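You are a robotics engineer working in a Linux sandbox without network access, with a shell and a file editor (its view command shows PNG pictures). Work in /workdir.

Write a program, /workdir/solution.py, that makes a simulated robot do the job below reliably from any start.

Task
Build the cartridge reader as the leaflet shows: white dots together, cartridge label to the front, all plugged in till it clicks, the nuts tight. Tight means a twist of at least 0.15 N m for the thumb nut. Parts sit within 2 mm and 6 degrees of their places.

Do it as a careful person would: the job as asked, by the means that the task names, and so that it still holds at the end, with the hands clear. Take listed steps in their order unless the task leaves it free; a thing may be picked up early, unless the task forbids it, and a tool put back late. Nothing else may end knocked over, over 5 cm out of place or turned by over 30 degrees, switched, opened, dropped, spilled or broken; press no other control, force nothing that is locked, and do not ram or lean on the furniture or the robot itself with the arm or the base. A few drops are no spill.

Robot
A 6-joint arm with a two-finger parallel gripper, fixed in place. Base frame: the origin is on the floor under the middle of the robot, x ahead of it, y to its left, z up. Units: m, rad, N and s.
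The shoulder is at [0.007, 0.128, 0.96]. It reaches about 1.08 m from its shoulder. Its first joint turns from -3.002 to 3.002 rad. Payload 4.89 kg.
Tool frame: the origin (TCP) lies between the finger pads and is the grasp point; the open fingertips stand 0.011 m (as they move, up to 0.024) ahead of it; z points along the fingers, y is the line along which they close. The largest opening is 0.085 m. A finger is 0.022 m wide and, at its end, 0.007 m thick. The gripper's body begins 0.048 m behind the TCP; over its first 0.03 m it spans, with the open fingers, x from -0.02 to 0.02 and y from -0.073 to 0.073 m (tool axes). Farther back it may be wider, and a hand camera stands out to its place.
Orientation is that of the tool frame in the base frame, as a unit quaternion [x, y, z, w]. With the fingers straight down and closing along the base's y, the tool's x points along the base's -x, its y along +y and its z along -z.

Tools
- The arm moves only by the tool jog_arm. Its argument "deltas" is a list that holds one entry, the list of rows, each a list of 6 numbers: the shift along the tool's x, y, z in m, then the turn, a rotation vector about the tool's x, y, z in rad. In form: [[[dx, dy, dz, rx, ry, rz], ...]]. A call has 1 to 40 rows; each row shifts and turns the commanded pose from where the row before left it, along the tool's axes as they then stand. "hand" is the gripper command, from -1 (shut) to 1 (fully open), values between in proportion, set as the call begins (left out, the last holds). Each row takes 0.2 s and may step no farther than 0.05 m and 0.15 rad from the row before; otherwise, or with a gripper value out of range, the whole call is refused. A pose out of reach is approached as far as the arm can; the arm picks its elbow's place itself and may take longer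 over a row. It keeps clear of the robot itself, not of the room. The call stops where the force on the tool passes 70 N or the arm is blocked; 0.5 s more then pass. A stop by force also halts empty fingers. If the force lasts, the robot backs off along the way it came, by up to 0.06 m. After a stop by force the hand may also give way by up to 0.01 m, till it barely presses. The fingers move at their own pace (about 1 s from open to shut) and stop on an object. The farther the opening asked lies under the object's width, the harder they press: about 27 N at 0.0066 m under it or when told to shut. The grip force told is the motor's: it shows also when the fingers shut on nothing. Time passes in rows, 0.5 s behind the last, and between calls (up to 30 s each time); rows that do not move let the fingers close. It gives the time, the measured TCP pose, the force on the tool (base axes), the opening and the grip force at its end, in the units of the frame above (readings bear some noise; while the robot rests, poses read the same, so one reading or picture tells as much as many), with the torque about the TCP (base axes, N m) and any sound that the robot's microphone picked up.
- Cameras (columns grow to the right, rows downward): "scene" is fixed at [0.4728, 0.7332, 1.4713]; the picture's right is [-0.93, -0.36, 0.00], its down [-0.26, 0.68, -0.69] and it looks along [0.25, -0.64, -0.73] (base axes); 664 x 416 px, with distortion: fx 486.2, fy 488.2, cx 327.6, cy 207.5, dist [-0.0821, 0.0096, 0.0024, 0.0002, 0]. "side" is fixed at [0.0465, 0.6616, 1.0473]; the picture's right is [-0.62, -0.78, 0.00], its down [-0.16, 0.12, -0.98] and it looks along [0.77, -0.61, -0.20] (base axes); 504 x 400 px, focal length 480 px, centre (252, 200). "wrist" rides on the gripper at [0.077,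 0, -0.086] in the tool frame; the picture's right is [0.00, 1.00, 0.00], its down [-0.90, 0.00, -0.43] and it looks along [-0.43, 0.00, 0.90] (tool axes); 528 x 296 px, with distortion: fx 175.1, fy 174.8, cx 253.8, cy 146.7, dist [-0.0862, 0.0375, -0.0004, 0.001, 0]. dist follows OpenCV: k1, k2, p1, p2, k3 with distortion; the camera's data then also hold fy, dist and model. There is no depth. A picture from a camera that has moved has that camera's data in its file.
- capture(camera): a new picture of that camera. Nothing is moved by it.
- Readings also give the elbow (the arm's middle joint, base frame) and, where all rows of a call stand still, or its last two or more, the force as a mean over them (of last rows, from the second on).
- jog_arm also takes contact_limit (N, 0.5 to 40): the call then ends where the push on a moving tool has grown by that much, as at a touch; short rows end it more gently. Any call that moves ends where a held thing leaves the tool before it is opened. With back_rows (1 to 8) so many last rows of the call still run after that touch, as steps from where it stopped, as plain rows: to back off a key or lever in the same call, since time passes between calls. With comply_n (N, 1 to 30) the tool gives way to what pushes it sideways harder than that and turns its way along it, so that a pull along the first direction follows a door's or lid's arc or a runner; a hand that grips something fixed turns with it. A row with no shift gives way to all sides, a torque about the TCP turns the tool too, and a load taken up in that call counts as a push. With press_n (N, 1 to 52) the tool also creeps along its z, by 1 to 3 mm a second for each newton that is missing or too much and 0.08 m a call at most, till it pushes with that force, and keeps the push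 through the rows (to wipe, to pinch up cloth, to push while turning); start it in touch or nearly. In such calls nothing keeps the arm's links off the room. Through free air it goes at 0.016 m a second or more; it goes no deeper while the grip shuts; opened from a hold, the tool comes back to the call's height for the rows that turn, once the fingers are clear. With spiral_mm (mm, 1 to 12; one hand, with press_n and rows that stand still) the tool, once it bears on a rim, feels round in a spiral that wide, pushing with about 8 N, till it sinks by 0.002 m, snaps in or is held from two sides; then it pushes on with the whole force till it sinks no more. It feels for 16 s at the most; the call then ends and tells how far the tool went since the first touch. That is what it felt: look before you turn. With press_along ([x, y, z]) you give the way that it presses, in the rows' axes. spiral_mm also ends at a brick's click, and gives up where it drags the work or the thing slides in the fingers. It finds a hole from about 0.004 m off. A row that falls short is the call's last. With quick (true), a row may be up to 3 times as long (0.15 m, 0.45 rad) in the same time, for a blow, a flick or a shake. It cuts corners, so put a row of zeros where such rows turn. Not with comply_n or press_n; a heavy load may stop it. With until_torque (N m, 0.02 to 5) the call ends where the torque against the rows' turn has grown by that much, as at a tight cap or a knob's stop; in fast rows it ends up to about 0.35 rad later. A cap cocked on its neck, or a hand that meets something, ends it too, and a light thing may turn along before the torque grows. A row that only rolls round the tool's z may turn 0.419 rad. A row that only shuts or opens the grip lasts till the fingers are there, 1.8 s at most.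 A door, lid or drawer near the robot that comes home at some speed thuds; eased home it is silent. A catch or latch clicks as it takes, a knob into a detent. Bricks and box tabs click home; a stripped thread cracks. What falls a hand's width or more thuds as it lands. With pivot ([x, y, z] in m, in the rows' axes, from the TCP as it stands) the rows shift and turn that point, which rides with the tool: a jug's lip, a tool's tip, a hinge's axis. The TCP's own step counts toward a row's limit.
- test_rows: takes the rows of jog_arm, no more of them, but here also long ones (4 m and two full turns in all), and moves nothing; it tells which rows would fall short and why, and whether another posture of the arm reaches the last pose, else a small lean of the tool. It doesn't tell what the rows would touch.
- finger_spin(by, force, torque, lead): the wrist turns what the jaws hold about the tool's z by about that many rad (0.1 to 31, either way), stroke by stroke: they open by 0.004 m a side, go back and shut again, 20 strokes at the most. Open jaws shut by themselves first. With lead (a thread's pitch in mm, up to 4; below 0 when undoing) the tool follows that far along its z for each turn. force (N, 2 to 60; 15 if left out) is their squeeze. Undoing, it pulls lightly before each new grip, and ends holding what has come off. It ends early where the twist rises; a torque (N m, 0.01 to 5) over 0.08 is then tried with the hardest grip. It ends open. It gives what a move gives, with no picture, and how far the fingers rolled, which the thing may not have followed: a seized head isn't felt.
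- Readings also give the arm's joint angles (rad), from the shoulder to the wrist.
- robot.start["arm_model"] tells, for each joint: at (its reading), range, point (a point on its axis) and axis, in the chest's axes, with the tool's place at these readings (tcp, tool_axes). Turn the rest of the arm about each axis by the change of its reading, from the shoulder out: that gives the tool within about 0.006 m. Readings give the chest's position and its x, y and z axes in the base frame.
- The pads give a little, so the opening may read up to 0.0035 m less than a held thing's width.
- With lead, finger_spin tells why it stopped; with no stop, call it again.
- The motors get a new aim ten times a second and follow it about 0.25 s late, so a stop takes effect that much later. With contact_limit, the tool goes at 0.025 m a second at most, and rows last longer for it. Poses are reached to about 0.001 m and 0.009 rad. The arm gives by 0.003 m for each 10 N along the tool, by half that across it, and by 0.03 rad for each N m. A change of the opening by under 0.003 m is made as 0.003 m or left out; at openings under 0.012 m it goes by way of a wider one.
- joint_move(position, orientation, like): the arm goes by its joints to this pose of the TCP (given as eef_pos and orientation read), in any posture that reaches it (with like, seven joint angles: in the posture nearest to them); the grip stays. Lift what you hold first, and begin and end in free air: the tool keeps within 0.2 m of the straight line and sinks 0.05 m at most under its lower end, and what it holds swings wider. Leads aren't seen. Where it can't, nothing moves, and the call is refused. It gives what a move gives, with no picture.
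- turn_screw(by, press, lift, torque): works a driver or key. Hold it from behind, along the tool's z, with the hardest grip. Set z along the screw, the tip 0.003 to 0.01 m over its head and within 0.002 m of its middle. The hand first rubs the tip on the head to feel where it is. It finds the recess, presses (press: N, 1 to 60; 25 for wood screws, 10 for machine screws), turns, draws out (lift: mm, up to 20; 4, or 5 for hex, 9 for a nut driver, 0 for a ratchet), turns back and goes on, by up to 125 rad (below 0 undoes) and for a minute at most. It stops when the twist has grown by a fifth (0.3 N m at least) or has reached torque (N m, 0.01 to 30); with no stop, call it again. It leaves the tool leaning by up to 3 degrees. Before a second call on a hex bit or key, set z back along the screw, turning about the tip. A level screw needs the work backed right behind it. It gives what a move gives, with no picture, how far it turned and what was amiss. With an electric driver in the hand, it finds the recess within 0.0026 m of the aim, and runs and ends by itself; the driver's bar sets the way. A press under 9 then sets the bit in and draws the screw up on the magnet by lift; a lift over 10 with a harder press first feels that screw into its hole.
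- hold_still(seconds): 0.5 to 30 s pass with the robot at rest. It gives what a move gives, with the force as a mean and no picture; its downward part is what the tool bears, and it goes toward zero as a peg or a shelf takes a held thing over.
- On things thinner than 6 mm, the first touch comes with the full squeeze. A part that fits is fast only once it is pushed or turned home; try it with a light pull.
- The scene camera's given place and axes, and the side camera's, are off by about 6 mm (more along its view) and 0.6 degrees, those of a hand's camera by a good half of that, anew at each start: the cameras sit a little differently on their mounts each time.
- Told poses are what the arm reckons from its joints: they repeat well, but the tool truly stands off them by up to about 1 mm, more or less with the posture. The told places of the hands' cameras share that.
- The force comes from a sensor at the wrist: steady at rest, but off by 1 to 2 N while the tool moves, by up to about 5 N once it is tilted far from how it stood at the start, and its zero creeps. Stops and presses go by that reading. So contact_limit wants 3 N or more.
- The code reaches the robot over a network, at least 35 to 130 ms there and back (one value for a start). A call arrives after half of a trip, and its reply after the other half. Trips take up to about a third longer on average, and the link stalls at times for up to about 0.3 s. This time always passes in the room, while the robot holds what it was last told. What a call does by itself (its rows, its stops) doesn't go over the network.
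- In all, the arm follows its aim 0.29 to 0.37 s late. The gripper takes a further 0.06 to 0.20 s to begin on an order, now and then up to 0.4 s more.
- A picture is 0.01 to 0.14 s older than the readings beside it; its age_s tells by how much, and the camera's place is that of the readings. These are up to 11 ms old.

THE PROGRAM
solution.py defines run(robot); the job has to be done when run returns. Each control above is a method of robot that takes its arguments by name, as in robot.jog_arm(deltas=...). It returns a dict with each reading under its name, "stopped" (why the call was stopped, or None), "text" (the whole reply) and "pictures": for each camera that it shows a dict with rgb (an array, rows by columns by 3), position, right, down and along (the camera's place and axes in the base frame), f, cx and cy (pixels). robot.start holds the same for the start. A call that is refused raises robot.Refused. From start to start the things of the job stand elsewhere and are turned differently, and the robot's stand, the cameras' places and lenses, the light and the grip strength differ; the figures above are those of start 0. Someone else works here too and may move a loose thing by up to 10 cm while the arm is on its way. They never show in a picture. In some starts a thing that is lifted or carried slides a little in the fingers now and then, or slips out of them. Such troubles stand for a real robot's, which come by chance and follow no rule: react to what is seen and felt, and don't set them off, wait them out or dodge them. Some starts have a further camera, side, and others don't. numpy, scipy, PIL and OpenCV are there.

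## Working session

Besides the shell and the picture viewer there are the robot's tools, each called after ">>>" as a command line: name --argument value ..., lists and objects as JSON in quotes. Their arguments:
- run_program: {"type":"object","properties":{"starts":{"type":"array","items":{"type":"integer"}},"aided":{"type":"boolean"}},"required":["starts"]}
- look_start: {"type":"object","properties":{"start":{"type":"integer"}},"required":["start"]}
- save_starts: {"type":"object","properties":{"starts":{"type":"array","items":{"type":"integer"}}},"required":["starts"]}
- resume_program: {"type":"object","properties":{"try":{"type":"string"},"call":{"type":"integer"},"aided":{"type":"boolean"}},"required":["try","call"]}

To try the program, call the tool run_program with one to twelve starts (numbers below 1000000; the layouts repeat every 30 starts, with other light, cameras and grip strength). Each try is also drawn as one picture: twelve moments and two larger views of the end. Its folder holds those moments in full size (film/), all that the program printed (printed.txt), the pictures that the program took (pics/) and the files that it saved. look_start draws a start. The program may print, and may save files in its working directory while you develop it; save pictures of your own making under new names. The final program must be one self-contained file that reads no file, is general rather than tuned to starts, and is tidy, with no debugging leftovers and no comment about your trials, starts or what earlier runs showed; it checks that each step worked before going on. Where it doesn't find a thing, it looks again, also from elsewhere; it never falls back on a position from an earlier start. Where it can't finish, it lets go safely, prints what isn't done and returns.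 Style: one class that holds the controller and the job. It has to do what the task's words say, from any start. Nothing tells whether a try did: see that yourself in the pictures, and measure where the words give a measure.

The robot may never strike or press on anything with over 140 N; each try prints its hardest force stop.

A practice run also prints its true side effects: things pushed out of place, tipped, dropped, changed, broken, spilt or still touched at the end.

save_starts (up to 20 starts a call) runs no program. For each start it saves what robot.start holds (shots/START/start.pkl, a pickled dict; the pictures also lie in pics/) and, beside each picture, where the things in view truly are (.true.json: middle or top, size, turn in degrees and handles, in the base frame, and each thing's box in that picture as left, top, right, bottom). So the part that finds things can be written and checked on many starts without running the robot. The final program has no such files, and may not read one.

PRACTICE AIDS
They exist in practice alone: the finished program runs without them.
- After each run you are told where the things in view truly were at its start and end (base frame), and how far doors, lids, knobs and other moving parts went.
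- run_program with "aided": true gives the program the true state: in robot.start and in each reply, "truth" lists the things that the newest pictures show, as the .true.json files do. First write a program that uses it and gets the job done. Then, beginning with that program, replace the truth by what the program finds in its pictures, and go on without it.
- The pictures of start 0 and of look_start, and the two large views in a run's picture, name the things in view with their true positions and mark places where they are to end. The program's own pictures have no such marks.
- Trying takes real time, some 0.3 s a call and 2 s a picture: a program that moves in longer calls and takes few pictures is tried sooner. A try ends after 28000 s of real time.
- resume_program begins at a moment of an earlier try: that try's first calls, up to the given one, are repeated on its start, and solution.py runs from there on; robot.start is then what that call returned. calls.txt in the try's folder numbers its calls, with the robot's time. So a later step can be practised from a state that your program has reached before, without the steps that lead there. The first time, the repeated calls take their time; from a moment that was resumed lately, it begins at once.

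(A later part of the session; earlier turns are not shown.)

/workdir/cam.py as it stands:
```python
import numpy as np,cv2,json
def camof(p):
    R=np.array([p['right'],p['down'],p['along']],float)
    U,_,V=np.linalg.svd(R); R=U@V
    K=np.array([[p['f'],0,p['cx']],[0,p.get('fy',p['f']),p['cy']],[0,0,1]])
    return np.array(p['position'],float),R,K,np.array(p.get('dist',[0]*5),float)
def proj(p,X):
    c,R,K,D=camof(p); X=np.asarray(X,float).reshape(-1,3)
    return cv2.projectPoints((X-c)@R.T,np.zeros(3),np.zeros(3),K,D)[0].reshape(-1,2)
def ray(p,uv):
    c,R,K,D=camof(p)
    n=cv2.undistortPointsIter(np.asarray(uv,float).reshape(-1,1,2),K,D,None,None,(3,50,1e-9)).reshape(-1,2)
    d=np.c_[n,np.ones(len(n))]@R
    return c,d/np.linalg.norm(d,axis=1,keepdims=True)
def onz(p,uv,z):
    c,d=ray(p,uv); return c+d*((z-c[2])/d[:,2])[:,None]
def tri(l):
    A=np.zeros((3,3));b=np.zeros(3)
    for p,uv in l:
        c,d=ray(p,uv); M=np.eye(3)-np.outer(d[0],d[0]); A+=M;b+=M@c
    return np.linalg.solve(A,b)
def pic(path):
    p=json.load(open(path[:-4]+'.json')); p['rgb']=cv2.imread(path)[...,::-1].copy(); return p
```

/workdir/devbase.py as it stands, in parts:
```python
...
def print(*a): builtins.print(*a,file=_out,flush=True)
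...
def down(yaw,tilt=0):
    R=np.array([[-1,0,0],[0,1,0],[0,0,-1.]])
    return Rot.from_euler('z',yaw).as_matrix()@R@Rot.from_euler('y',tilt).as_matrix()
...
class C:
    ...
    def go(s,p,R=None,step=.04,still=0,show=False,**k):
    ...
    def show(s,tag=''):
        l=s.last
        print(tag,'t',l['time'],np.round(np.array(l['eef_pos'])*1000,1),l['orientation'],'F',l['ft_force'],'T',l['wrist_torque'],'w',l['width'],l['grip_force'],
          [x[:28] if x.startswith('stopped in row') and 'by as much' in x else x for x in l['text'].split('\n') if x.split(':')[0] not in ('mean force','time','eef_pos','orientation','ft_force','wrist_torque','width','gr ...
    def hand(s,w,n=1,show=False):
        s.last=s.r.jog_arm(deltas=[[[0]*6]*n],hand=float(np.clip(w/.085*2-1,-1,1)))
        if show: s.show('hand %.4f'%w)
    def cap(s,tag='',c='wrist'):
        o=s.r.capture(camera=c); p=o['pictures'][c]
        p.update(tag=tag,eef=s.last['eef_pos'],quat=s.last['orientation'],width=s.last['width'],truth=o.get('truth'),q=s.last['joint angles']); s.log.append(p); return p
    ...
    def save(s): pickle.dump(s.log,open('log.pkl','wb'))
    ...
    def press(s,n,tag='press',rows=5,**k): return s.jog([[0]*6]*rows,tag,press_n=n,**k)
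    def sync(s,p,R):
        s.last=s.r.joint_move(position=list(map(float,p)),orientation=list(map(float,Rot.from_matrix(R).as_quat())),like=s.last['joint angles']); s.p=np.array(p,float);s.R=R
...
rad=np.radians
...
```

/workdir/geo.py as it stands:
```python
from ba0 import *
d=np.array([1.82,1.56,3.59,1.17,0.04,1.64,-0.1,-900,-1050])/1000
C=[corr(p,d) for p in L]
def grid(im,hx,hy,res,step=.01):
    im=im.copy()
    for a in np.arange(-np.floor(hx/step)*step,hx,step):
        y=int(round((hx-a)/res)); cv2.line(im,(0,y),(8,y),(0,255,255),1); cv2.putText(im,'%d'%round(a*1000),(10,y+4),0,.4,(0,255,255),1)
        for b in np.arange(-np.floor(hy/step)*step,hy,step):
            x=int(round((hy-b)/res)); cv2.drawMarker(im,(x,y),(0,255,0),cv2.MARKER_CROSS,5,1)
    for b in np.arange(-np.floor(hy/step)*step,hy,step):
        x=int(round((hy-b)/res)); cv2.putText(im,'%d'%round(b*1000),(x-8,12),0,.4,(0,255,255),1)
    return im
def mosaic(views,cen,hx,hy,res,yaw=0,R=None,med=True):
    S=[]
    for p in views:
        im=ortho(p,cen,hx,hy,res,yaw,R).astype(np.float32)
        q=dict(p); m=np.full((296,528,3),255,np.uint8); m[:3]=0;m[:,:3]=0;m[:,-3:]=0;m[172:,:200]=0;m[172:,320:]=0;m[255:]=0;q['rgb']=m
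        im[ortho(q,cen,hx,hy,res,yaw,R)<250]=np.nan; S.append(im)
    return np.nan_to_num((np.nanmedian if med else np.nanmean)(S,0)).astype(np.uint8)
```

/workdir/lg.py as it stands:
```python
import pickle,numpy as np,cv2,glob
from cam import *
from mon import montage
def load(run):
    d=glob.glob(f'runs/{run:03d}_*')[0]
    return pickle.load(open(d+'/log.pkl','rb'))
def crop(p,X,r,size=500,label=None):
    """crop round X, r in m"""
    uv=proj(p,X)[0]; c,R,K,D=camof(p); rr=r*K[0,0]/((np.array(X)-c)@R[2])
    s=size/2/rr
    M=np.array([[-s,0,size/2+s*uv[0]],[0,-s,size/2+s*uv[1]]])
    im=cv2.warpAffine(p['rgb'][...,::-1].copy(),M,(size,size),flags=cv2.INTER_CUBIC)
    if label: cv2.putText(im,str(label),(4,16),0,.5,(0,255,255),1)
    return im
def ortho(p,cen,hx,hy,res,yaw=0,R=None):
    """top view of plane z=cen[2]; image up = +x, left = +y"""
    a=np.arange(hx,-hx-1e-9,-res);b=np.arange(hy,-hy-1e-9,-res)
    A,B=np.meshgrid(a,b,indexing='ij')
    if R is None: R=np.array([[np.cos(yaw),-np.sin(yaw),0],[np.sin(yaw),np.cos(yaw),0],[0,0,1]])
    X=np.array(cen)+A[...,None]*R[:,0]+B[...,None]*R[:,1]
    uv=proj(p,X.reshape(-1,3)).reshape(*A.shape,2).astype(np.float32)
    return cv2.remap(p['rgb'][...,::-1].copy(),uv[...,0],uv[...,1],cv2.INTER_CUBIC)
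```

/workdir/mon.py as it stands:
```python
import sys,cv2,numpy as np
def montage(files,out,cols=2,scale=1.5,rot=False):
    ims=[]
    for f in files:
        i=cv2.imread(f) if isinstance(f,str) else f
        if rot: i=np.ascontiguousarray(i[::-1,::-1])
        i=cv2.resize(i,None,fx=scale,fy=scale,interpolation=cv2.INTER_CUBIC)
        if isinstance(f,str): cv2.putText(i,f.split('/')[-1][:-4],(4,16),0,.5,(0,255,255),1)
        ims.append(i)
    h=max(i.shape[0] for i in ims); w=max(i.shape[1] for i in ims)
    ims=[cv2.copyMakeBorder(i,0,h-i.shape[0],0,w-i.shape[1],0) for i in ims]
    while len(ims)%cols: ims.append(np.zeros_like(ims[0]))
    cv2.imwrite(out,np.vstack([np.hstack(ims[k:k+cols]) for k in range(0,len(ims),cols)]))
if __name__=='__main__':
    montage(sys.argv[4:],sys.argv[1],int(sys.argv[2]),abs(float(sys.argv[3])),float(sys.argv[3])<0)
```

```bash
cd /workdir
cat runs/010_start0/calls.txt | tail -32; cat shots/0/pics/000_scene.true.json | python3 -c "
import json,sys
d=json.load(sys.stdin)
print(d.keys())
for t in d['things']: print(t)"; python3 -c "
from lg import *
L=load(10); print([(i,p['tag']) for i,p in enumerate(L)])
montage([p['rgb'][...,::-1] for p in L if p['tag'].startswith('disp')],'v/a.png',2,1.7,True)
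"; ls v start0/pics
```

```text
141 186.8 s jog_arm
142 188.5 s jog_arm
143 188.5 s capture
144 190.4 s jog_arm
145 191.5 s jog_arm
146 191.5 s capture
147 192.4 s joint_move
148 193.7 s jog_arm
149 196.9 s jog_arm
150 198.4 s jog_arm
151 200.0 s jog_arm
152 200.1 s capture
153 201.5 s jog_arm
154 201.6 s capture
155 202.9 s jog_arm
156 204.2 s jog_arm
157 204.2 s capture
158 207.1 s jog_arm
159 208.3 s jog_arm
160 208.4 s capture
161 211.6 s jog_arm
162 211.7 s capture
163 213.3 s jog_arm
164 215.0 s jog_arm
165 216.6 s jog_arm
166 218.3 s jog_arm
167 219.9 s jog_arm
168 220.0 s capture
169 222.0 s jog_arm
170 223.0 s jog_arm
171 223.1 s capture
172 224.0 s joint_move
dict_keys(['time_s', 'things'])
{'name': 'spacer', 'centre': [0.648, 0.058, 0.749], 'size': [0.013, 0.013, 0.01], 'yaw': 158.0, 'tilt': 0, 'foot_top_z': [0.744, 0.754], 'box': [356, 200, 362, 207]}
{'name': 'spacer', 'centre': [0.75, 0.329, 0.749], 'size': [0.013, 0.013, 0.01], 'yaw': -7.0, 'tilt': 0, 'foot_top_z': [0.744, 0.754], 'box': [252, 287, 259, 296]}
{'name': 'spacer', 'centre': [0.64, 0.336, 0.749], 'size': [0.013, 0.013, 0.01], 'yaw': -124.0, 'tilt': 0, 'foot_top_z': [0.744, 0.754], 'box': [308, 311, 316, 320]}
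{'name': 'spacer', 'centre': [0.629, 0.142, 0.749], 'size': [0.013, 0.013, 0.01], 'yaw': -65.0, 'tilt': 0, 'foot_top_z': [0.744, 0.754], 'box': [351, 231, 359, 239]}
{'name': 'reader board', 'centre': [0.875, 0.376, 0.771], 'size': [0.17, 0.124, 0.04], 'yaw': 93.0, 'tilt': 0, 'foot_top_z': [0.751, 0.79], 'box': [124, 245, 231, 341]}
{'name': 'clear cover', 'centre': [0.85, -0.079, 0.761], 'size': [0.172, 0.126, 0.034], 'yaw': -90.0, 'tilt': 0, 'foot_top_z': [0.744, 0.778], 'box': [255, 108, 333, 169]}
{'name': 'memory chip', 'centre': [0.745, 0.274, 0.748], 'size': [0.036, 0.016, 0.008], 'yaw': -118.0, 'tilt': 0, 'foot_top_z': [0.744, 0.752], 'box': [261, 260, 282, 278]}
{'name': 'memory chip', 'centre': [0.63, 0.282, 0.748], 'size': [0.036, 0.016, 0.008], 'yaw': 67.0, 'tilt': 0, 'foot_top_z': [0.744, 0.752], 'box': [319, 282, 339, 302]}
{'name': 'controller module', 'centre': [0.623, 0.393, 0.748], 'size': [0.046, 0.018, 0.013], 'yaw': 81.0, 'tilt': 15, 'foot_top_z': [0.74, 0.757], 'box': [297, 333, 321, 361]}
{'name': 'display module', 'centre': [0.742, 0.37, 0.75], 'size': [0.042, 0.027, 0.012], 'yaw': -172.0, 'tilt': 0, 'foot_top_z': [0.744, 0.756], 'box': [235, 302, 263, 321]}
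{'name': 'thumb nut', 'centre': [0.745, -0.011, 0.75], 'size': [0.021, 0.021, 0.012], 'yaw': -73.0, 'tilt': 0, 'foot_top_z': [0.744, 0.756], 'box': [322, 165, 332, 174]}
{'name': 'thumb nut', 'centre': [0.735, -0.059, 0.75], 'size': [0.021, 0.021, 0.012], 'yaw': -90.0, 'tilt': 0, 'foot_top_z': [0.744, 0.756], 'box': [335, 153, 344, 162]}
{'name': 'thumb nut', 'centre': [0.675, -0.004, 0.75], 'size': [0.021, 0.021, 0.012], 'yaw': -90.0, 'tilt': 0, 'foot_top_z': [0.744, 0.756], 'box': [351, 175, 361, 184]}
{'name': 'thumb nut', 'centre': [0.675, -0.059, 0.75], 'size': [0.021, 0.021, 0.012], 'yaw': -90.0, 'tilt': 0, 'foot_top_z': [0.744, 0.756], 'box': [360, 159, 369, 168]}
{'name': 'menu knob', 'centre': [0.763, -0.192, 0.75], 'size': [0.02, 0.02, 0.015], 'yaw': -162.0, 'tilt': 14, 'foot_top_z': [0.739, 0.76], 'box': [342, 117, 350, 126]}
{'name': 'game cartridge', 'centre': [0.735, -0.126, 0.773], 'size': [0.052, 0.009, 0.058], 'yaw': -90.0, 'tilt': 0, 'foot_top_z': [0.744, 0.802], 'box': [343, 116, 355, 149]}
[(0, 'board on'), (1, 'chip at'), (2, 'chip grip'), (3, 'chip lift'), (4, 'chip hover'), (5, 'chip touch'), (6, 'chip pressed'), (7, 'chip left'), (8, 'chip at'), (9, 'chip grip'), (10, 'chip lift'), (11, 'chip hover'), (12, 'chip touch'), (13, 'chip pressed'), (14, 'chip left'), (15, 'disp at'), (16, 'disp grip'), (17, 'disp lift'), (18, 'disp hover'), (19, 'disp touch'), (20, 'disp pressed'), (21, 'disp left')]
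start0/pics:
000_scene.json
000_scene.png
000_side.json
000_side.png
000_wrist.json
000_wrist.png

v:
a.png
b.png
c.png
sheet0.png
sheet1.png
sheet2.png
sheet3.png
sheet4.png
```

View /workdir/v/a.png

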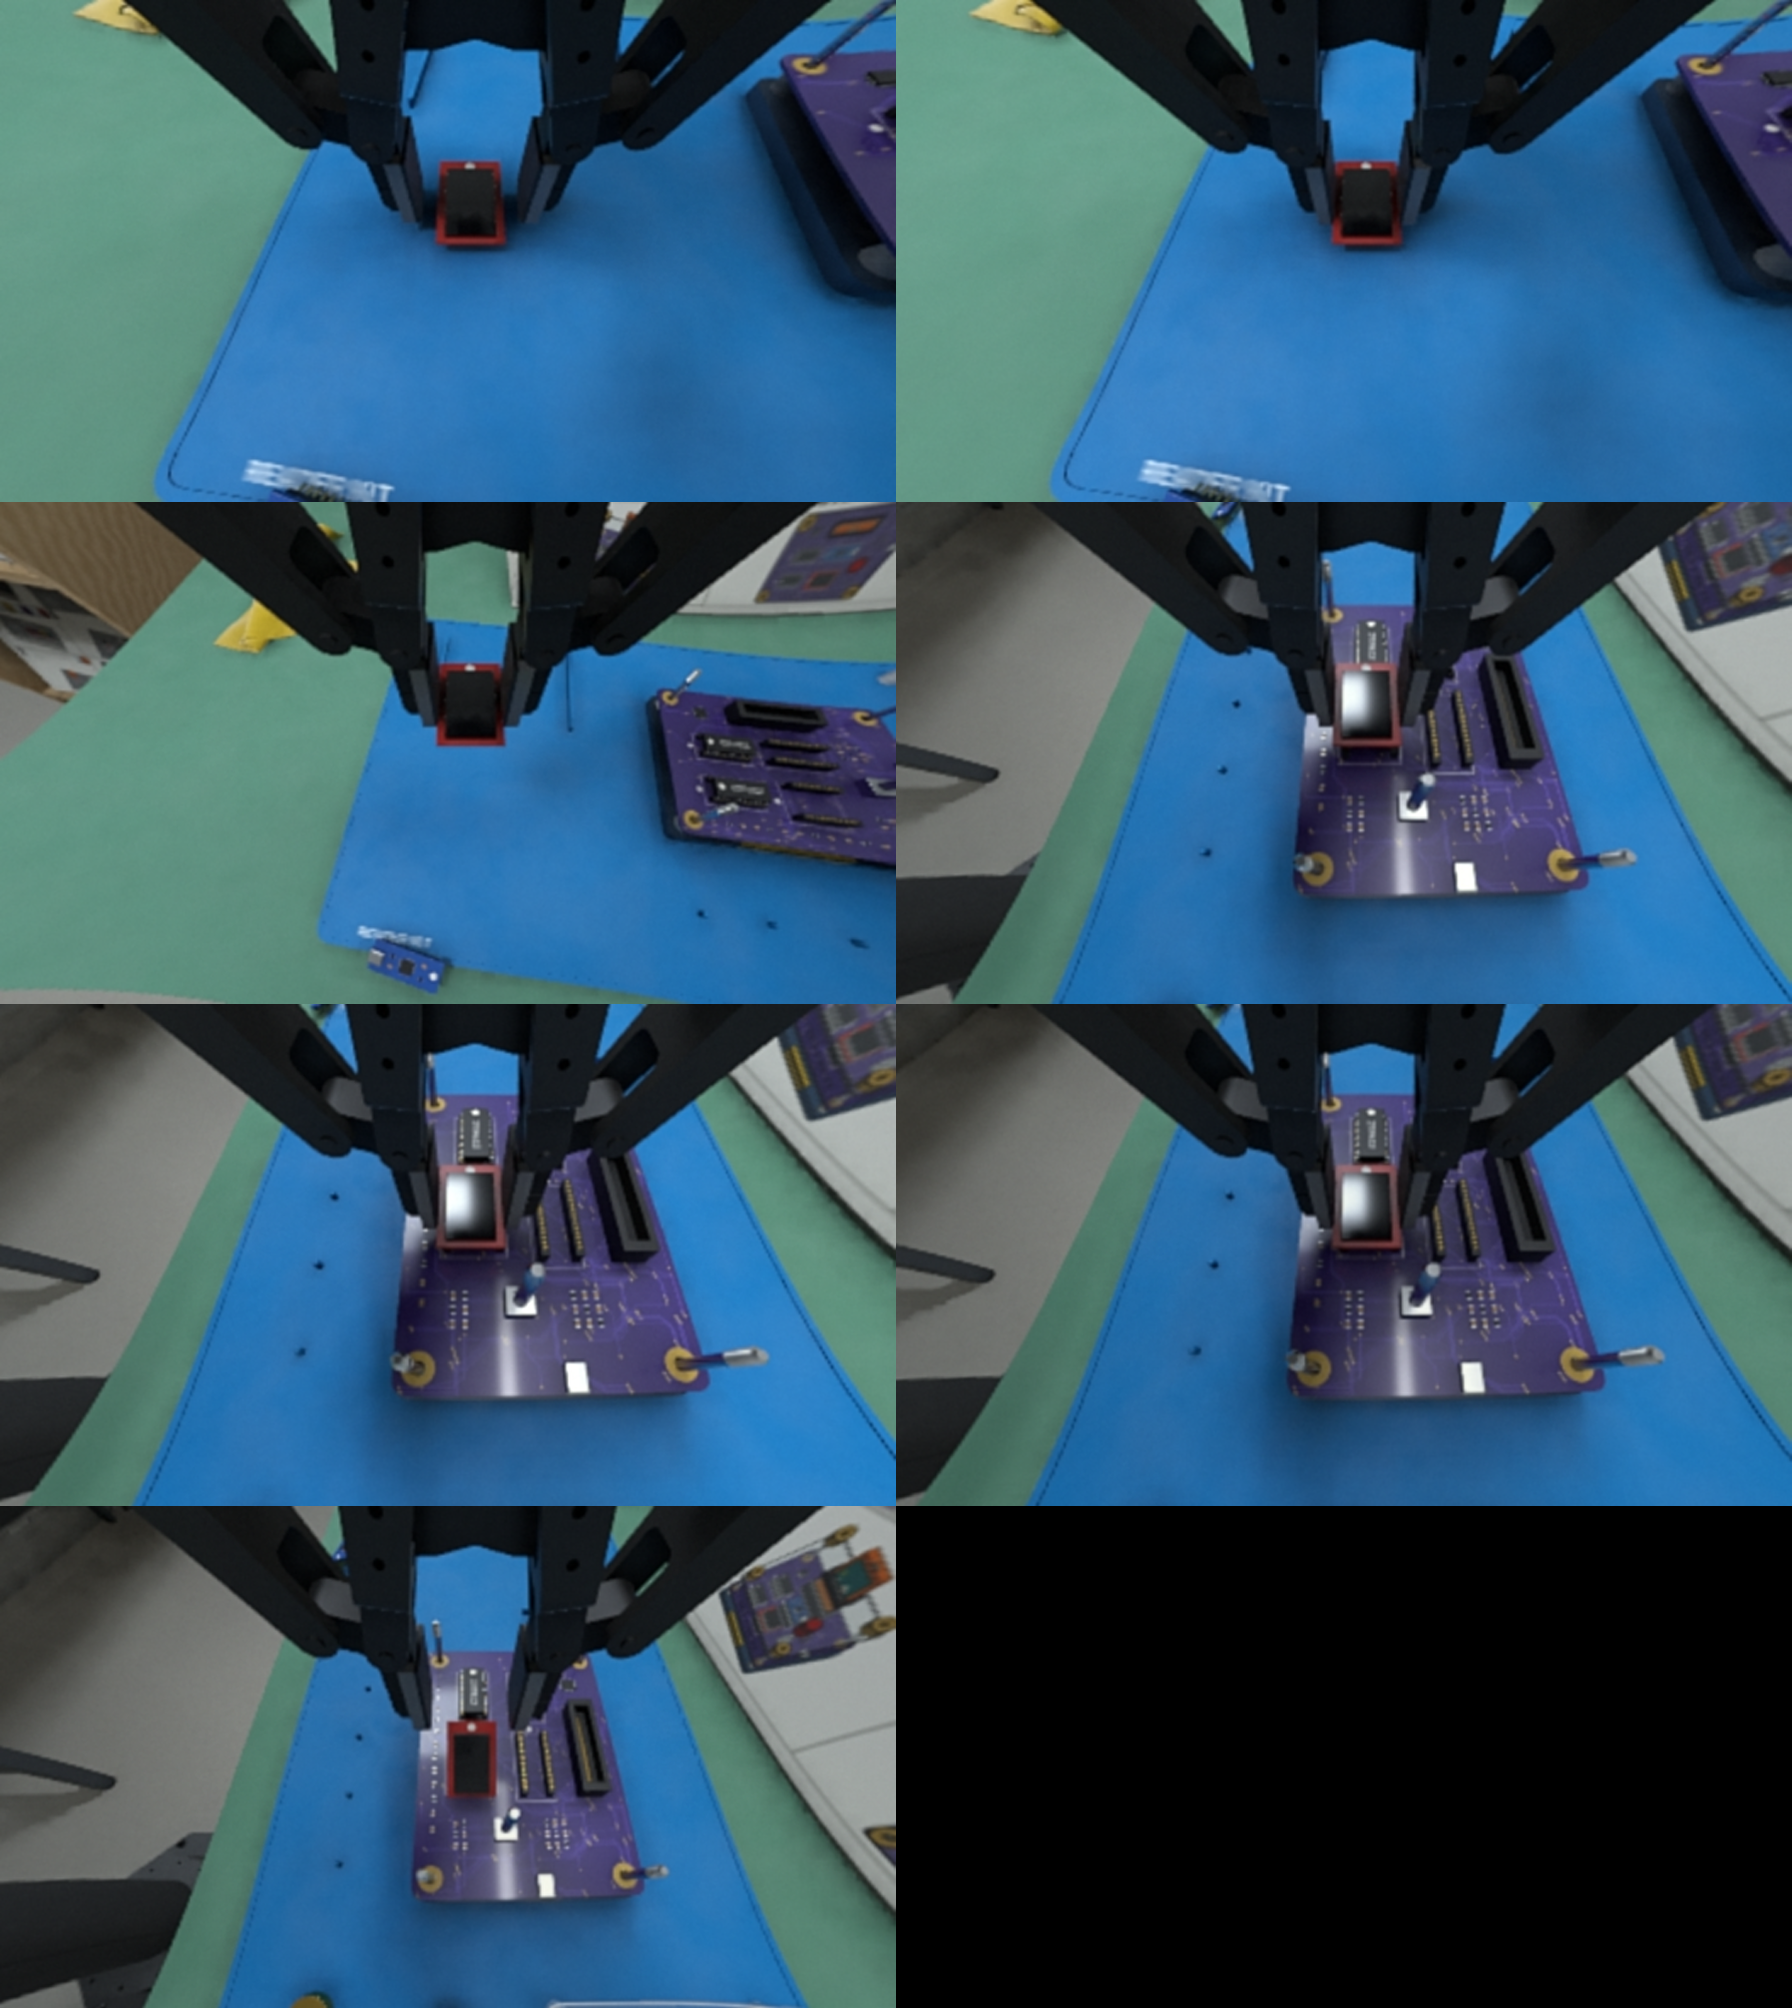

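View /workdir/start0/pics/000_scene.png

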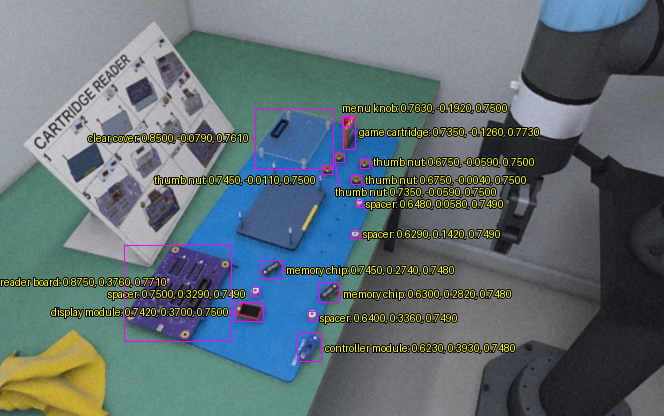

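```bash
cd /workdir; python3 -c "
from geo import *
print([(i,p['tag']) for i,p in enumerate(L)])
P=np.load('P0.npy'); cen=P.mean(0)
ex=(P[0]+P[1]-P[2]-P[3]);ex/=np.linalg.norm(ex); ey=(P[0]+P[2]-P[1]-P[3]);ey-=ex*(ey@ex);ey/=np.linalg.norm(ey);R=np.c_[ex,ey,np.cross(ex,ey)]
print(cen,R)
c=cen+R@[-.01,-.01,0]
a=grid(mosaic(C[32:48],c+R[:,2]*.0085,.04,.04,.0001,R=R),.04,.04,.0001)
b=grid(mosaic(C[32:48],c,.04,.04,.0001,R=R),.04,.04,.0001)
cv2.imwrite('v/a.png',np.hstack([a,b]))
ims=[crop(p,(.7415,.3703,.75),.035,400,p['tag']) for p in C if 'disp' in p['tag']]+[crop(p,(.623,.393,.748),.035,400,p['tag']) for p in C if 'ctl' in p['tag']]
montage(ims,'v/b.png',4,1)
"
```

```text
[(0, 'base'), (1, 'base'), (2, 'base'), (3, 'base'), (4, 'base'), (5, 'base'), (6, 'base'), (7, 'base'), (8, 'base'), (9, 'base'), (10, 'base'), (11, 'base'), (12, 'base'), (13, 'base'), (14, 'base'), (15, 'stud'), (16, 'stud'), (17, 'spacer'), (18, 'spacer'), (19, 'spacer'), (20, 'chip'), (21, 'chip'), (22, 'chip'), (23, 'ctl'), (24, 'ctl'), (25, 'ctl'), (26, 'disp'), (27, 'disp'), (28, 'disp'), (29, 'nut'), (30, 'nut'), (31, 'nut'), (32, 'board'), (33, 'board'), (34, 'board'), (35, 'board'), (36, 'board'), (37, 'board'), (38, 'board'), (39, 'board'), (40, 'board'), (41, 'board'), (42, 'board'), (43, 'board'), (44, 'board'), (45, 'board'), (46, 'board'), (47, 'board'), (48, 'cover'), (49, 'cover'), (50, 'cover'), (51, 'cover'), (52, 'cover'), (53, 'cover'), (54, 'cover'), (55, 'cover'), (56, 'knob'), (57, 'knob'), (58, 'cart'), (59, 'cart')]
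[0.87400848 0.37668277 0.75288088] [[-0.99871088  0.05074244 -0.00133481]
 [-0.05073958 -0.99870972 -0.00209486]
 [-0.00143938 -0.00202443  0.99999691]]
```

View /workdir/v/a.png

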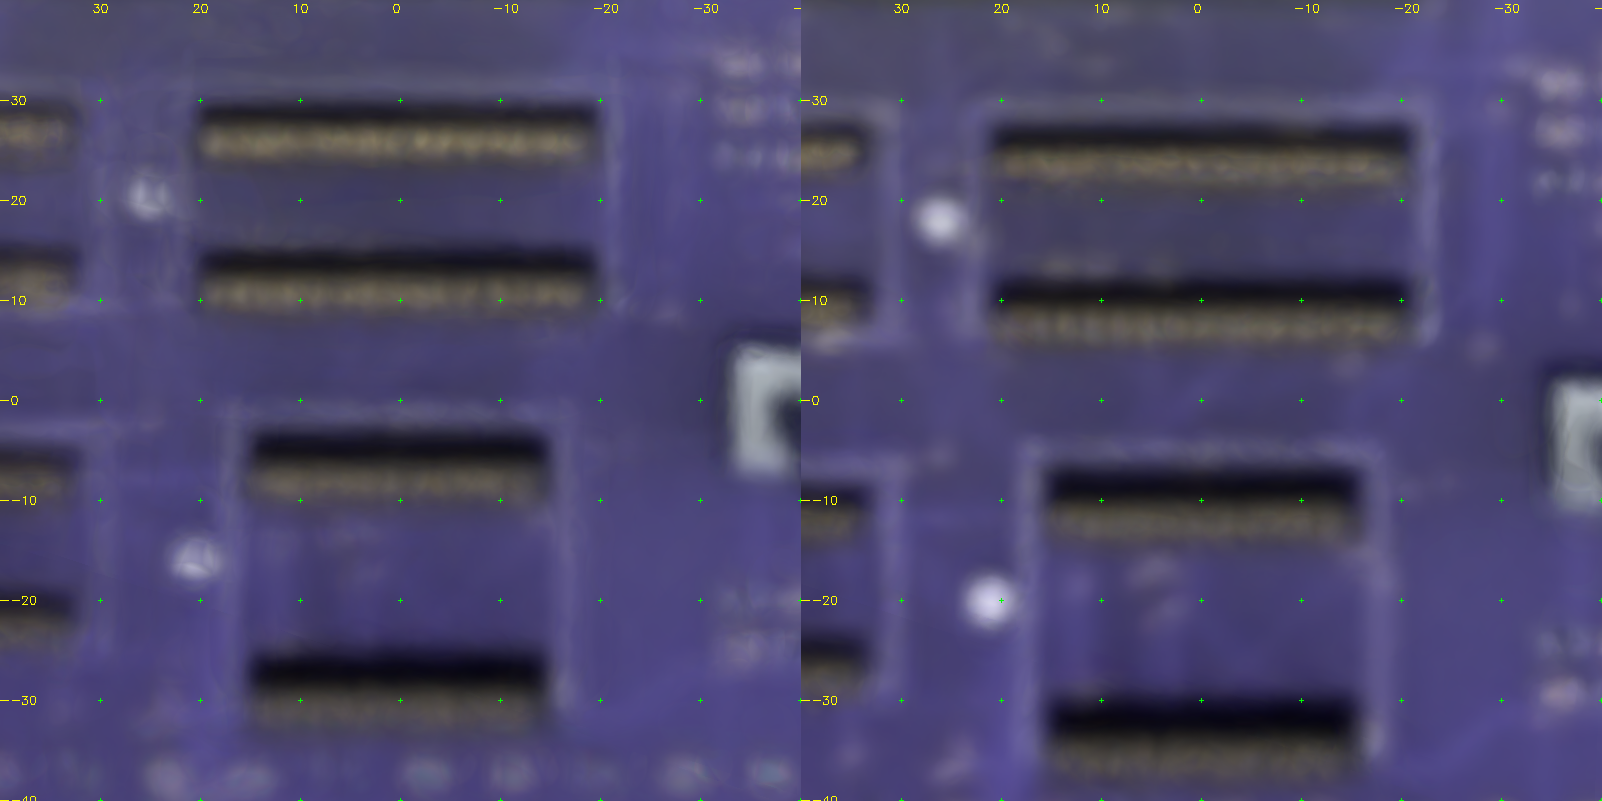

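View /workdir/v/b.png

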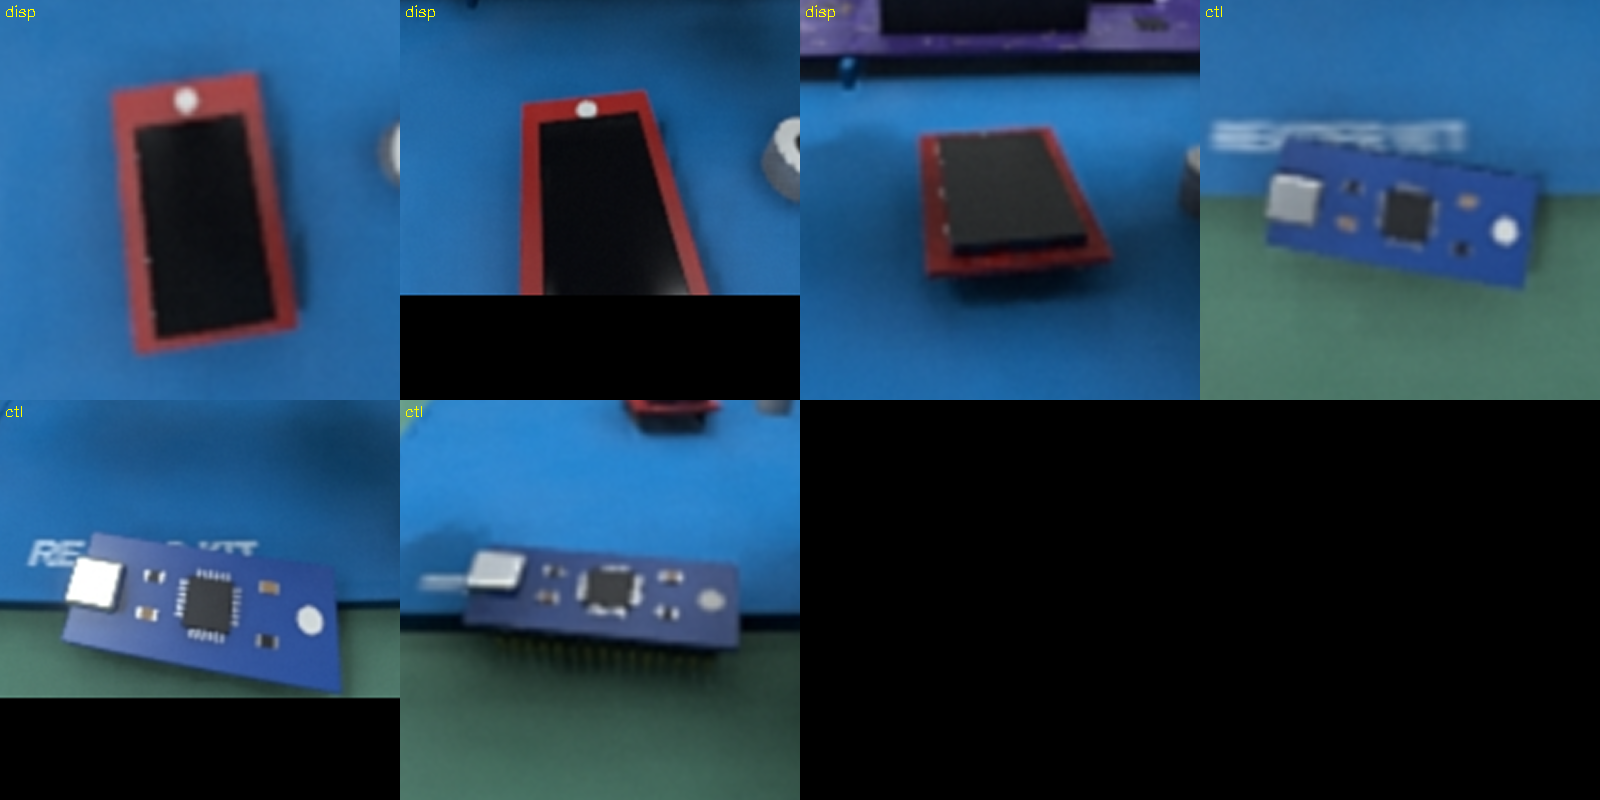

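```bash
cd /workdir; cat > e.py <<'E'
def run(robot):
    c=C(robot)
    S=B+np.array([-30,-10,0])/1000
    R=down(rad(90))
    c.sync(S+[0,0,.815],R)
    for o in [(0,1),(0,2),(0,3),(0,4),(0,5),(0,-1),(1,2),(2,2),(3,2),(-1,2),(-2,2),(-3,2),(0,2)]:
        p=S+np.array([o[0],o[1],0])/1000
        c.go(p+[0,0,.805],still=1); q=c.p.copy()
        l=c.r.jog_arm(deltas=[[[0,0,.002,0,0,0]]*6],contact_limit=4); c.last=l; c.show(o)
        c.p=np.array([q[0],q[1],l['eef_pos'][2]])
        c.go(c.p+[0,0,.012])
    c.go(S+[0,.002,.805],still=1)
    c.go(S+[0,.002,.79],step=.002,contact_limit=4,show=True)
    c.press(5);c.press(10);c.press(15);c.press(20);c.press(30); c.cap(' pressed')
    c.hand(.033,show=True); c.go(c.p+[0,0,.06]); c.cap(' left')
    c.save()
E
cat devbase.py e.py > solution.py
```

```text
(no output)
```

>>> resume_program --try "runs/010_start0" --call 159 --aided true

```text
start 0: the program ran to its end; ended at 266 s after 51 calls; force stops 0; side effects: none; picture: runs/011_start0/film.png
truly, at the start (base frame, m): spacer middle [0.648, 0.058, 0.749], turned 158.0 degrees; spacer middle [0.75, 0.329, 0.749], turned -7.0 degrees; spacer middle [0.64, 0.336, 0.749], turned -124.0 degrees; spacer middle [0.629, 0.142, 0.749], turned -65.0 degrees; reader board middle [0.875, 0.376, 0.771], turned 93.0 degrees; clear cover middle [0.85, -0.079, 0.761], turned -90.0 degrees; memory chip middle [0.745, 0.274, 0.748], turned -118.0 degrees; memory chip middle [0.63, 0.282, 0.748], turned 67.0 degrees; controller module middle [0.623, 0.393, 0.748], turned 81.0 degrees; display module middle [0.742, 0.37, 0.75], turned -172.0 degrees; thumb nut middle [0.745, -0.011, 0.75], turned -73.0 degrees; thumb nut middle [0.735, -0.059, 0.75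], turned -90.0 degrees; thumb nut middle [0.675, -0.004, 0.75], turned -90.0 degrees; thumb nut middle [0.675, -0.059, 0.75], turned -90.0 degrees; menu knob middle [0.763, -0.192, 0.75], turned -162.0 degrees; game cartridge middle [0.735, -0.126, 0.773], turned -90.0 degrees
truly, at the end (base frame, m): spacer middle [0.734, 0.061, 0.759], turned 157.0 degrees; spacer middle [0.838, 0.211, 0.759], turned -123.0 degrees; spacer middle [0.734, 0.211, 0.759], turned -66.0 degrees; reader board middle [0.786, 0.136, 0.784], turned -90.0 degrees; clear cover middle [0.85, -0.079, 0.761], turned -90.0 degrees; memory chip middle [0.794, 0.178, 0.77], turned -90.0 degrees; memory chip middle [0.758, 0.178, 0.77], turned -90.0 degrees; controller module middle [0.623, 0.393, 0.748], turned 81.0 degrees; display module middle [0.756, 0.128, 0.777], turned -91.0 degrees; thumb nut middle [0.745, -0.011, 0.75], turned -73.0 degrees; thumb nut middle [0.735, -0.059, 0.75], turned -90.0 degrees; thumb nut middle [0.675, -0.004, 0.75], turned -90.0 degrees; thumb nut middle [0.675, -0.059, 0.75], turned -90.0 degrees; menu knob middle [0.763, -0.192, 0.75], turned -162.0 degrees; game cartridge middle [0.735, -0.126, 0.773], turned -90.0 degrees; reader base middle [0.785, 0.136, 0.772], turned -90.0 degrees
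```

```bash
cd /workdir; cat runs/011*/out.txt
```

```text
(0, 1) t 211.5 [754.2 127.2 801.6] [-0.706, 0.708, -0.002, -0.001] F [0.5, -0.5, 0.6] T [0.08, 0.06, -0.02] w 0.0267 27.2 ['stopped in row 4: the force ']
(0, 2) t 214.7 [754.5 128.2 801.6] [-0.706, 0.708, -0.002, -0.001] F [0.7, -0.8, 0.9] T [0.1, 0.05, 0.0] w 0.0267 27.0 ['stopped in row 4: the force ']
(0, 3) t 217.9 [754.  129.4 801.7] [-0.706, 0.708, -0.002, -0.001] F [0.9, -0.1, 1.3] T [0.02, 0.1, -0.01] w 0.0267 27.0 ['stopped in row 4: the force ']
(0, 4) t 221.1 [753.8 130.3 801.8] [-0.706, 0.708, -0.002, -0.001] F [0.9, -0.5, 1.1] T [0.04, 0.11, -0.02] w 0.0267 26.9 ['stopped in row 4: the force ']
(0, 5) t 224.3 [754.2 131.3 801.7] [-0.706, 0.708, -0.002, -0.001] F [0.7, -0.1, 1.2] T [0.0, 0.08, 0.0] w 0.0267 27.1 ['stopped in row 4: the force ']
(0, -1) t 227.5 [753.9 125.6 801.5] [-0.706, 0.708, -0.002, -0.001] F [0.2, 0.3, 1.5] T [-0.05, 0.03, -0.02] w 0.0267 26.9 ['stopped in row 4: the force ']
(1, 2) t 230.8 [755.2 128.3 801.4] [-0.706, 0.708, -0.002, -0.001] F [0.5, -0.3, 1.3] T [0.01, 0.06, -0.02] w 0.0267 26.3 ['stopped in row 4: the force ']
(2, 2) t 233.9 [755.8 128.  802.8] [-0.706, 0.708, -0.002, -0.001] F [0.0, 0.1, 0.6] T [-0.03, 0.03, -0.02] w 0.0267 26.9 ['stopped in row 3: the force ']
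(3, 2) t 237.2 [757.3 128.7 801.4] [-0.706, 0.708, -0.002, -0.001] F [0.8, 0.1, 1.2] T [-0.04, 0.09, 0.0] w 0.0267 27.0 ['stopped in row 4: the force ']
(-1, 2) t 240.8 [753.1 128.1 797.7] [-0.706, 0.708, -0.002, -0.001] F [0.5, -0.5, 1.4] T [0.04, 0.06, 0.0] w 0.0267 26.6 ['stopped in row 6: the force ']
(-2, 2) t 244.6 [752.1 127.8 797.5] [-0.706, 0.708, -0.003, -0.001] F [0.8, 0.0, 1.6] T [0.0, 0.08, 0.0] w 0.0267 27.2 ['stopped in row 6: the force ']
(-3, 2) t 248.2 [750.7 128.3 797.5] [-0.706, 0.708, -0.002, -0.001] F [0.3, 0.0, 2.1] T [-0.01, 0.03, -0.01] w 0.0267 27.0 ['stopped in row 6: the force ']
(0, 2) t 251.6 [754.3 128.4 801.6] [-0.706, 0.708, -0.002, -0.001] F [0.7, 0.3, 1.2] T [-0.05, 0.09, 0.0] w 0.0267 26.6 ['stopped in row 4: the force ']
[754.2 128.2 790. ] t 254.9 [754.  128.2 801.6] [-0.706, 0.708, -0.002, -0.001] F [0.6, 0.6, 1.0] T [-0.08, 0.07, -0.01] w 0.0267 26.6 ['stopped in row 4: the force ']
press t 256.6 [754.  128.2 801.5] [-0.706, 0.708, -0.002, -0.001] F [-0.4, 0.4, 5.1] T [-0.07, 0.13, 0.0] w 0.0267 26.6 []
press t 258.2 [754.1 128.1 801.4] [-0.706, 0.708, -0.002, -0.001] F [-1.7, 0.0, 9.5] T [-0.03, 0.16, 0.0] w 0.0267 27.1 []
press t 259.9 [754.1 128.1 801.4] [-0.706, 0.708, -0.002, -0.001] F [-2.7, 0.2, 13.7] T [-0.05, 0.22, 0.0] w 0.0267 26.8 []
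press t 261.5 [754.2 128.  801.3] [-0.706, 0.708, -0.002, -0.001] F [-4.4, 0.1, 19.9] T [-0.05, 0.24, 0.0] w 0.0267 26.7 []
press t 263.2 [754.3 128.  801.3] [-0.707, 0.708, -0.003, -0.001] F [-7.1, 0.1, 28.1] T [-0.05, 0.31, 0.01] w 0.0267 26.6 []
hand 0.0330 t 265.1 [755.1 128.3 801.5] [-0.706, 0.708, -0.002, -0.001] F [0.5, 0.4, 0.5] T [-0.07, 0.06, 0.0] w 0.0328 0.1 []
```

```bash
cd /workdir; cat > e.py <<'E'
def run(robot):
    c=C(robot)
    S=B+np.array([-30,-10,0])/1000
    R=down(rad(90))
    c.sync(S+[0,0,.815],R)
    for o in [(-2,0),(-2,-1),(-2,-2),(-2,-3),(-2,3),(-2,4),(-2,5),(-2,6),(-4,2),(-5,2),(-6,2),(-.5,2),(4,2),(5,2)]:
        p=S+np.array([o[0],o[1],0])/1000
        c.go(p+[0,0,.805],still=1); q=c.p.copy()
        l=c.r.jog_arm(deltas=[[[0,0,.002,0,0,0]]*6],contact_limit=4); c.last=l; c.show(o)
        c.p=np.array([q[0],q[1],l['eef_pos'][2]])
        c.go(c.p+[0,0,.012])
    c.go(S+[-.002,.001,.805],still=1)
    c.go(S+[-.002,.001,.79],step=.002,contact_limit=4,show=True)
    c.press(5);c.press(10);c.press(15);c.press(20);c.press(30); c.cap(' pressed')
    c.hand(.033,show=True); c.go(c.p+[0,0,.06]); c.cap(' left')
    c.save()
E
cat devbase.py e.py > solution.py
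```

```text
(no output)
```

>>> resume_program --try "runs/010_start0" --call 159 --aided true

```text
start 0: the program ran to its end; ended at 275 s after 54 calls; force stops 0; side effects: none; picture: runs/012_start0/film.png
truly, at the start (base frame, m): spacer middle [0.648, 0.058, 0.749], turned 158.0 degrees; spacer middle [0.75, 0.329, 0.749], turned -7.0 degrees; spacer middle [0.64, 0.336, 0.749], turned -124.0 degrees; spacer middle [0.629, 0.142, 0.749], turned -65.0 degrees; reader board middle [0.875, 0.376, 0.771], turned 93.0 degrees; clear cover middle [0.85, -0.079, 0.761], turned -90.0 degrees; memory chip middle [0.745, 0.274, 0.748], turned -118.0 degrees; memory chip middle [0.63, 0.282, 0.748], turned 67.0 degrees; controller module middle [0.623, 0.393, 0.748], turned 81.0 degrees; display module middle [0.742, 0.37, 0.75], turned -172.0 degrees; thumb nut middle [0.745, -0.011, 0.75], turned -73.0 degrees; thumb nut middle [0.735, -0.059, 0.75], turned -90.0 degrees; thumb nut middle [0.675, -0.004, 0.75], turned -90.0 degrees; thumb nut middle [0.675, -0.059, 0.75], turned -90.0 degrees; menu knob middle [0.763, -0.192, 0.75], turned -162.0 degrees; game cartridge middle [0.735, -0.126, 0.773], turned -90.0 degrees
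truly, at the end (base frame, m): reader board middle [0.786, 0.136, 0.784], turned -90.0 degrees; clear cover middle [0.85, -0.079, 0.761], turned -90.0 degrees; memory chip middle [0.794, 0.178, 0.77], turned -90.0 degrees; memory chip middle [0.758, 0.178, 0.77], turned -90.0 degrees; controller module middle [0.623, 0.393, 0.748], turned 81.0 degrees; display module middle [0.752, 0.128, 0.772], turned -90.0 degrees; thumb nut middle [0.745, -0.011, 0.75], turned -73.0 degrees; thumb nut middle [0.735, -0.059, 0.75], turned -90.0 degrees; thumb nut middle [0.675, -0.004, 0.75], turned -90.0 degrees; thumb nut middle [0.675, -0.059, 0.75], turned -90.0 degrees; menu knob middle [0.763, -0.192, 0.75], turned -162.0 degrees; game cartridge middle [0.735, -0.126, 0.773], turned -90.0 degrees; reader base middle [0.785, 0.136, 0.772], turned -90.0 degrees; reader kit mat middle [0.775, 0.136, 0.746], turned -90.0 degrees; cartridge reader leaflet middle [1.077, 0.153, 0.873], turned -83.0 degrees; brown carton back bottom flap middle [0.939, 0.091, 0.476], turned to 0.0 degrees (shut 90.0, open 0.0)
truly, parts that move: brown carton back bottom flap turns from 90 (shut) to 0 (open) degrees: 0 at the start, 0 to 0 on the way, 0 at the end
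```

```bash
cd /workdir; cat runs/012*/out.txt
```

```text
(-2, 0) t 212.2 [752.  126.1 797.4] [-0.706, 0.708, -0.003, -0.001] F [0.8, -0.4, 2.1] T [0.05, 0.08, -0.02] w 0.0267 27.2 ['stopped in row 6: the force ']
(-2, -1) t 216.0 [752.5 124.9 797.2] [-0.706, 0.708, -0.002, -0.001] F [0.6, -0.2, 1.5] T [0.02, 0.06, 0.0] w 0.0267 27.0 ['stopped in row 6: the force ']
(-2, -2) t 219.8 [752.5 124.2 797.3] [-0.706, 0.708, -0.002, -0.001] F [0.5, -0.3, 1.0] T [0.04, 0.05, -0.01] w 0.0267 27.0 ['stopped in row 6: the force ']
(-2, -3) t 223.4 [752.6 123.2 797.5] [-0.706, 0.708, -0.002, -0.001] F [0.2, 0.0, 1.3] T [-0.01, 0.0, -0.02] w 0.0267 26.9 ['stopped in row 6: the force ']
(-2, 3) t 227.2 [752.  129.4 797.5] [-0.706, 0.708, -0.003, -0.001] F [0.3, 0.2, 1.9] T [-0.03, 0.05, -0.01] w 0.0267 27.1 ['stopped in row 6: the force ']
(-2, 4) t 230.9 [752.3 130.5 797.2] [-0.706, 0.708, -0.003, -0.001] F [0.7, -0.2, 1.8] T [0.01, 0.08, -0.02] w 0.0267 26.9 ['stopped in row 6: the force ']
(-2, 5) t 234.6 [752.3 131.5 797.3] [-0.706, 0.708, -0.002, -0.001] F [0.3, -0.3, 1.4] T [0.01, 0.05, -0.02] w 0.0267 26.3 ['stopped in row 6: the force ']
(-2, 6) t 238.3 [751.8 132.3 797.6] [-0.706, 0.708, -0.002, -0.001] F [0.7, 0.1, 1.4] T [-0.05, 0.08, -0.03] w 0.0267 26.9 ['stopped in row 6: the force ']
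(-4, 2) t 242.1 [749.5 128.4 796.9] [-0.706, 0.708, -0.002, -0.001] F [-1.0, -0.2, 0.5] T [-0.02, 0.04, -0.01] w 0.0267 27.0 ['stopped in row 6: the force ']
(-5, 2) t 245.9 [748.9 127.9 797.4] [-0.706, 0.708, -0.002, -0.001] F [-0.3, -0.2, 1.9] T [0.0, 0.06, 0.0] w 0.0267 26.6 ['stopped in row 6: the force ']
(-6, 2) t 249.6 [748.  128.2 797.6] [-0.706, 0.708, -0.003, -0.001] F [0.2, -0.1, 1.9] T [0.0, 0.03, -0.02] w 0.0267 27.2 ['stopped in row 6: the force ']
(-0.5, 2) t 252.7 [753.8 128.2 801.6] [-0.706, 0.708, -0.002, -0.001] F [0.6, -0.2, 1.3] T [0.01, 0.06, -0.01] w 0.0267 27.0 ['stopped in row 4: the force ']
(4, 2) t 256.5 [758.4 128.4 797.5] [-0.706, 0.708, -0.002, -0.001] F [0.5, 0.2, 1.3] T [-0.04, 0.06, -0.02] w 0.0267 26.6 ['stopped in row 6: the force ']
(5, 2) t 260.2 [759.3 127.9 796.9] [-0.706, 0.708, -0.002, -0.001] F [0.5, -0.4, 0.3] T [0.07, 0.05, 0.0] w 0.0267 26.6 ['stopped in row 6: the force ']
[752.2 127.2 790. ] t 264.0 [752.3 127.7 797.5] [-0.706, 0.708, -0.003, -0.001] F [0.5, 0.5, 1.6] T [-0.09, 0.05, -0.01] w 0.0267 26.3 ['stopped in row 7: the force ']
press t 265.7 [752.3 127.7 797.1] [-0.706, 0.708, -0.004, 0.0] F [-1.1, 0.5, 4.9] T [-0.09, 0.01, -0.01] w 0.0267 26.7 []
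press t 267.4 [752.5 127.5 796.6] [-0.706, 0.708, -0.004, 0.001] F [-3.1, 0.3, 8.9] T [-0.07, -0.04, -0.01] w 0.0267 27.3 []
press t 269.0 [752.6 127.4 796.5] [-0.707, 0.708, -0.002, 0.003] F [-5.2, 0.0, 15.4] T [-0.12, -0.09, 0.0] w 0.0267 27.2 []
press t 270.6 [752.7 127.4 796.3] [-0.707, 0.708, -0.002, 0.004] F [-6.5, -0.2, 19.3] T [-0.07, -0.09, 0.0] w 0.0267 26.8 []
press t 272.3 [752.4 127.4 796. ] [-0.707, 0.708, -0.006, 0.007] F [-6.8, 1.0, 29.1] T [-0.12, -0.24, -0.02] w 0.0267 26.9 []
hand 0.0330 t 274.2 [752.6 127.7 796.9] [-0.707, 0.708, -0.006, 0.007] F [0.2, 0.0, 0.5] T [-0.02, 0.04, -0.01] w 0.0328 0.1 []
```

```bash
cd /workdir; cat > e.py <<'E'
def run(robot):
    c=C(robot)
    S=B+np.array([-30,-10,0])/1000
    R=down(rad(90))
    for o in [(1,1),(0,0),(2,2),(1,-1),(1,3),(1,1)]:
        c.sync(S+[0,0,.815],R)
        p=S+np.array([o[0],o[1],0])/1000
        c.go(p+[0,0,.804],still=1,show=True)
        c.press(8,o,spiral_mm=3)
        c.cap('spiral')
        q=c.p.copy()
        c.go(c.p+[0,0,.012])
    c.sync(S+[0,0,.815],R)
    c.go([q[0],q[1],.804],still=1)
    c.go([q[0],q[1],.79],step=.002,contact_limit=4,show=True)
    c.press(5);c.press(10);c.press(15);c.press(20);c.press(30); c.cap(' pressed')
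    c.hand(.033,show=True); c.go(c.p+[0,0,.06]); c.cap(' left')
    c.save()
E
cat devbase.py e.py > solution.py
```

```text
(no output)
```

>>> resume_program --try "runs/010_start0" --call 159 --aided true

```text
start 0: the program ran to its end; ended at 289 s after 42 calls; force stops 0; side effects: none; picture: runs/013_start0/film.png
truly, at the start (base frame, m): spacer middle [0.648, 0.058, 0.749], turned 158.0 degrees; spacer middle [0.75, 0.329, 0.749], turned -7.0 degrees; spacer middle [0.64, 0.336, 0.749], turned -124.0 degrees; spacer middle [0.629, 0.142, 0.749], turned -65.0 degrees; reader board middle [0.875, 0.376, 0.771], turned 93.0 degrees; clear cover middle [0.85, -0.079, 0.761], turned -90.0 degrees; memory chip middle [0.745, 0.274, 0.748], turned -118.0 degrees; memory chip middle [0.63, 0.282, 0.748], turned 67.0 degrees; controller module middle [0.623, 0.393, 0.748], turned 81.0 degrees; display module middle [0.742, 0.37, 0.75], turned -172.0 degrees; thumb nut middle [0.745, -0.011, 0.75], turned -73.0 degrees; thumb nut middle [0.735, -0.059, 0.75], turned -90.0 degrees; thumb nut middle [0.675, -0.004, 0.75], turned -90.0 degrees; thumb nut middle [0.675, -0.059, 0.75], turned -90.0 degrees; menu knob middle [0.763, -0.192, 0.75], turned -162.0 degrees; game cartridge middle [0.735, -0.126, 0.773], turned -90.0 degrees
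truly, at the end (base frame, m): reader board middle [0.786, 0.136, 0.784], turned -90.0 degrees; clear cover middle [0.85, -0.079, 0.761], turned -90.0 degrees; memory chip middle [0.794, 0.178, 0.77], turned -90.0 degrees; memory chip middle [0.758, 0.178, 0.77], turned -90.0 degrees; controller module middle [0.623, 0.393, 0.748], turned 81.0 degrees; display module middle [0.756, 0.126, 0.774], turned -90.0 degrees; thumb nut middle [0.745, -0.011, 0.75], turned -73.0 degrees; thumb nut middle [0.735, -0.059, 0.75], turned -90.0 degrees; thumb nut middle [0.675, -0.004, 0.75], turned -90.0 degrees; thumb nut middle [0.675, -0.059, 0.75], turned -90.0 degrees; menu knob middle [0.763, -0.192, 0.75], turned -162.0 degrees; game cartridge middle [0.735, -0.126, 0.773], turned -90.0 degrees; reader base middle [0.785, 0.136, 0.772], turned -90.0 degrees; reader kit mat middle [0.775, 0.136, 0.746], turned -90.0 degrees; cartridge reader leaflet middle [1.077, 0.153, 0.873], turned -83.0 degrees; brown carton back bottom flap middle [0.939, 0.091, 0.476], turned to 0.0 degrees (shut 90.0, open 0.0)
truly, parts that move: brown carton back bottom flap turns from 90 (shut) to 0 (open) degrees: 0 at the start, 0 to 0 on the way, 0 at the end
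```

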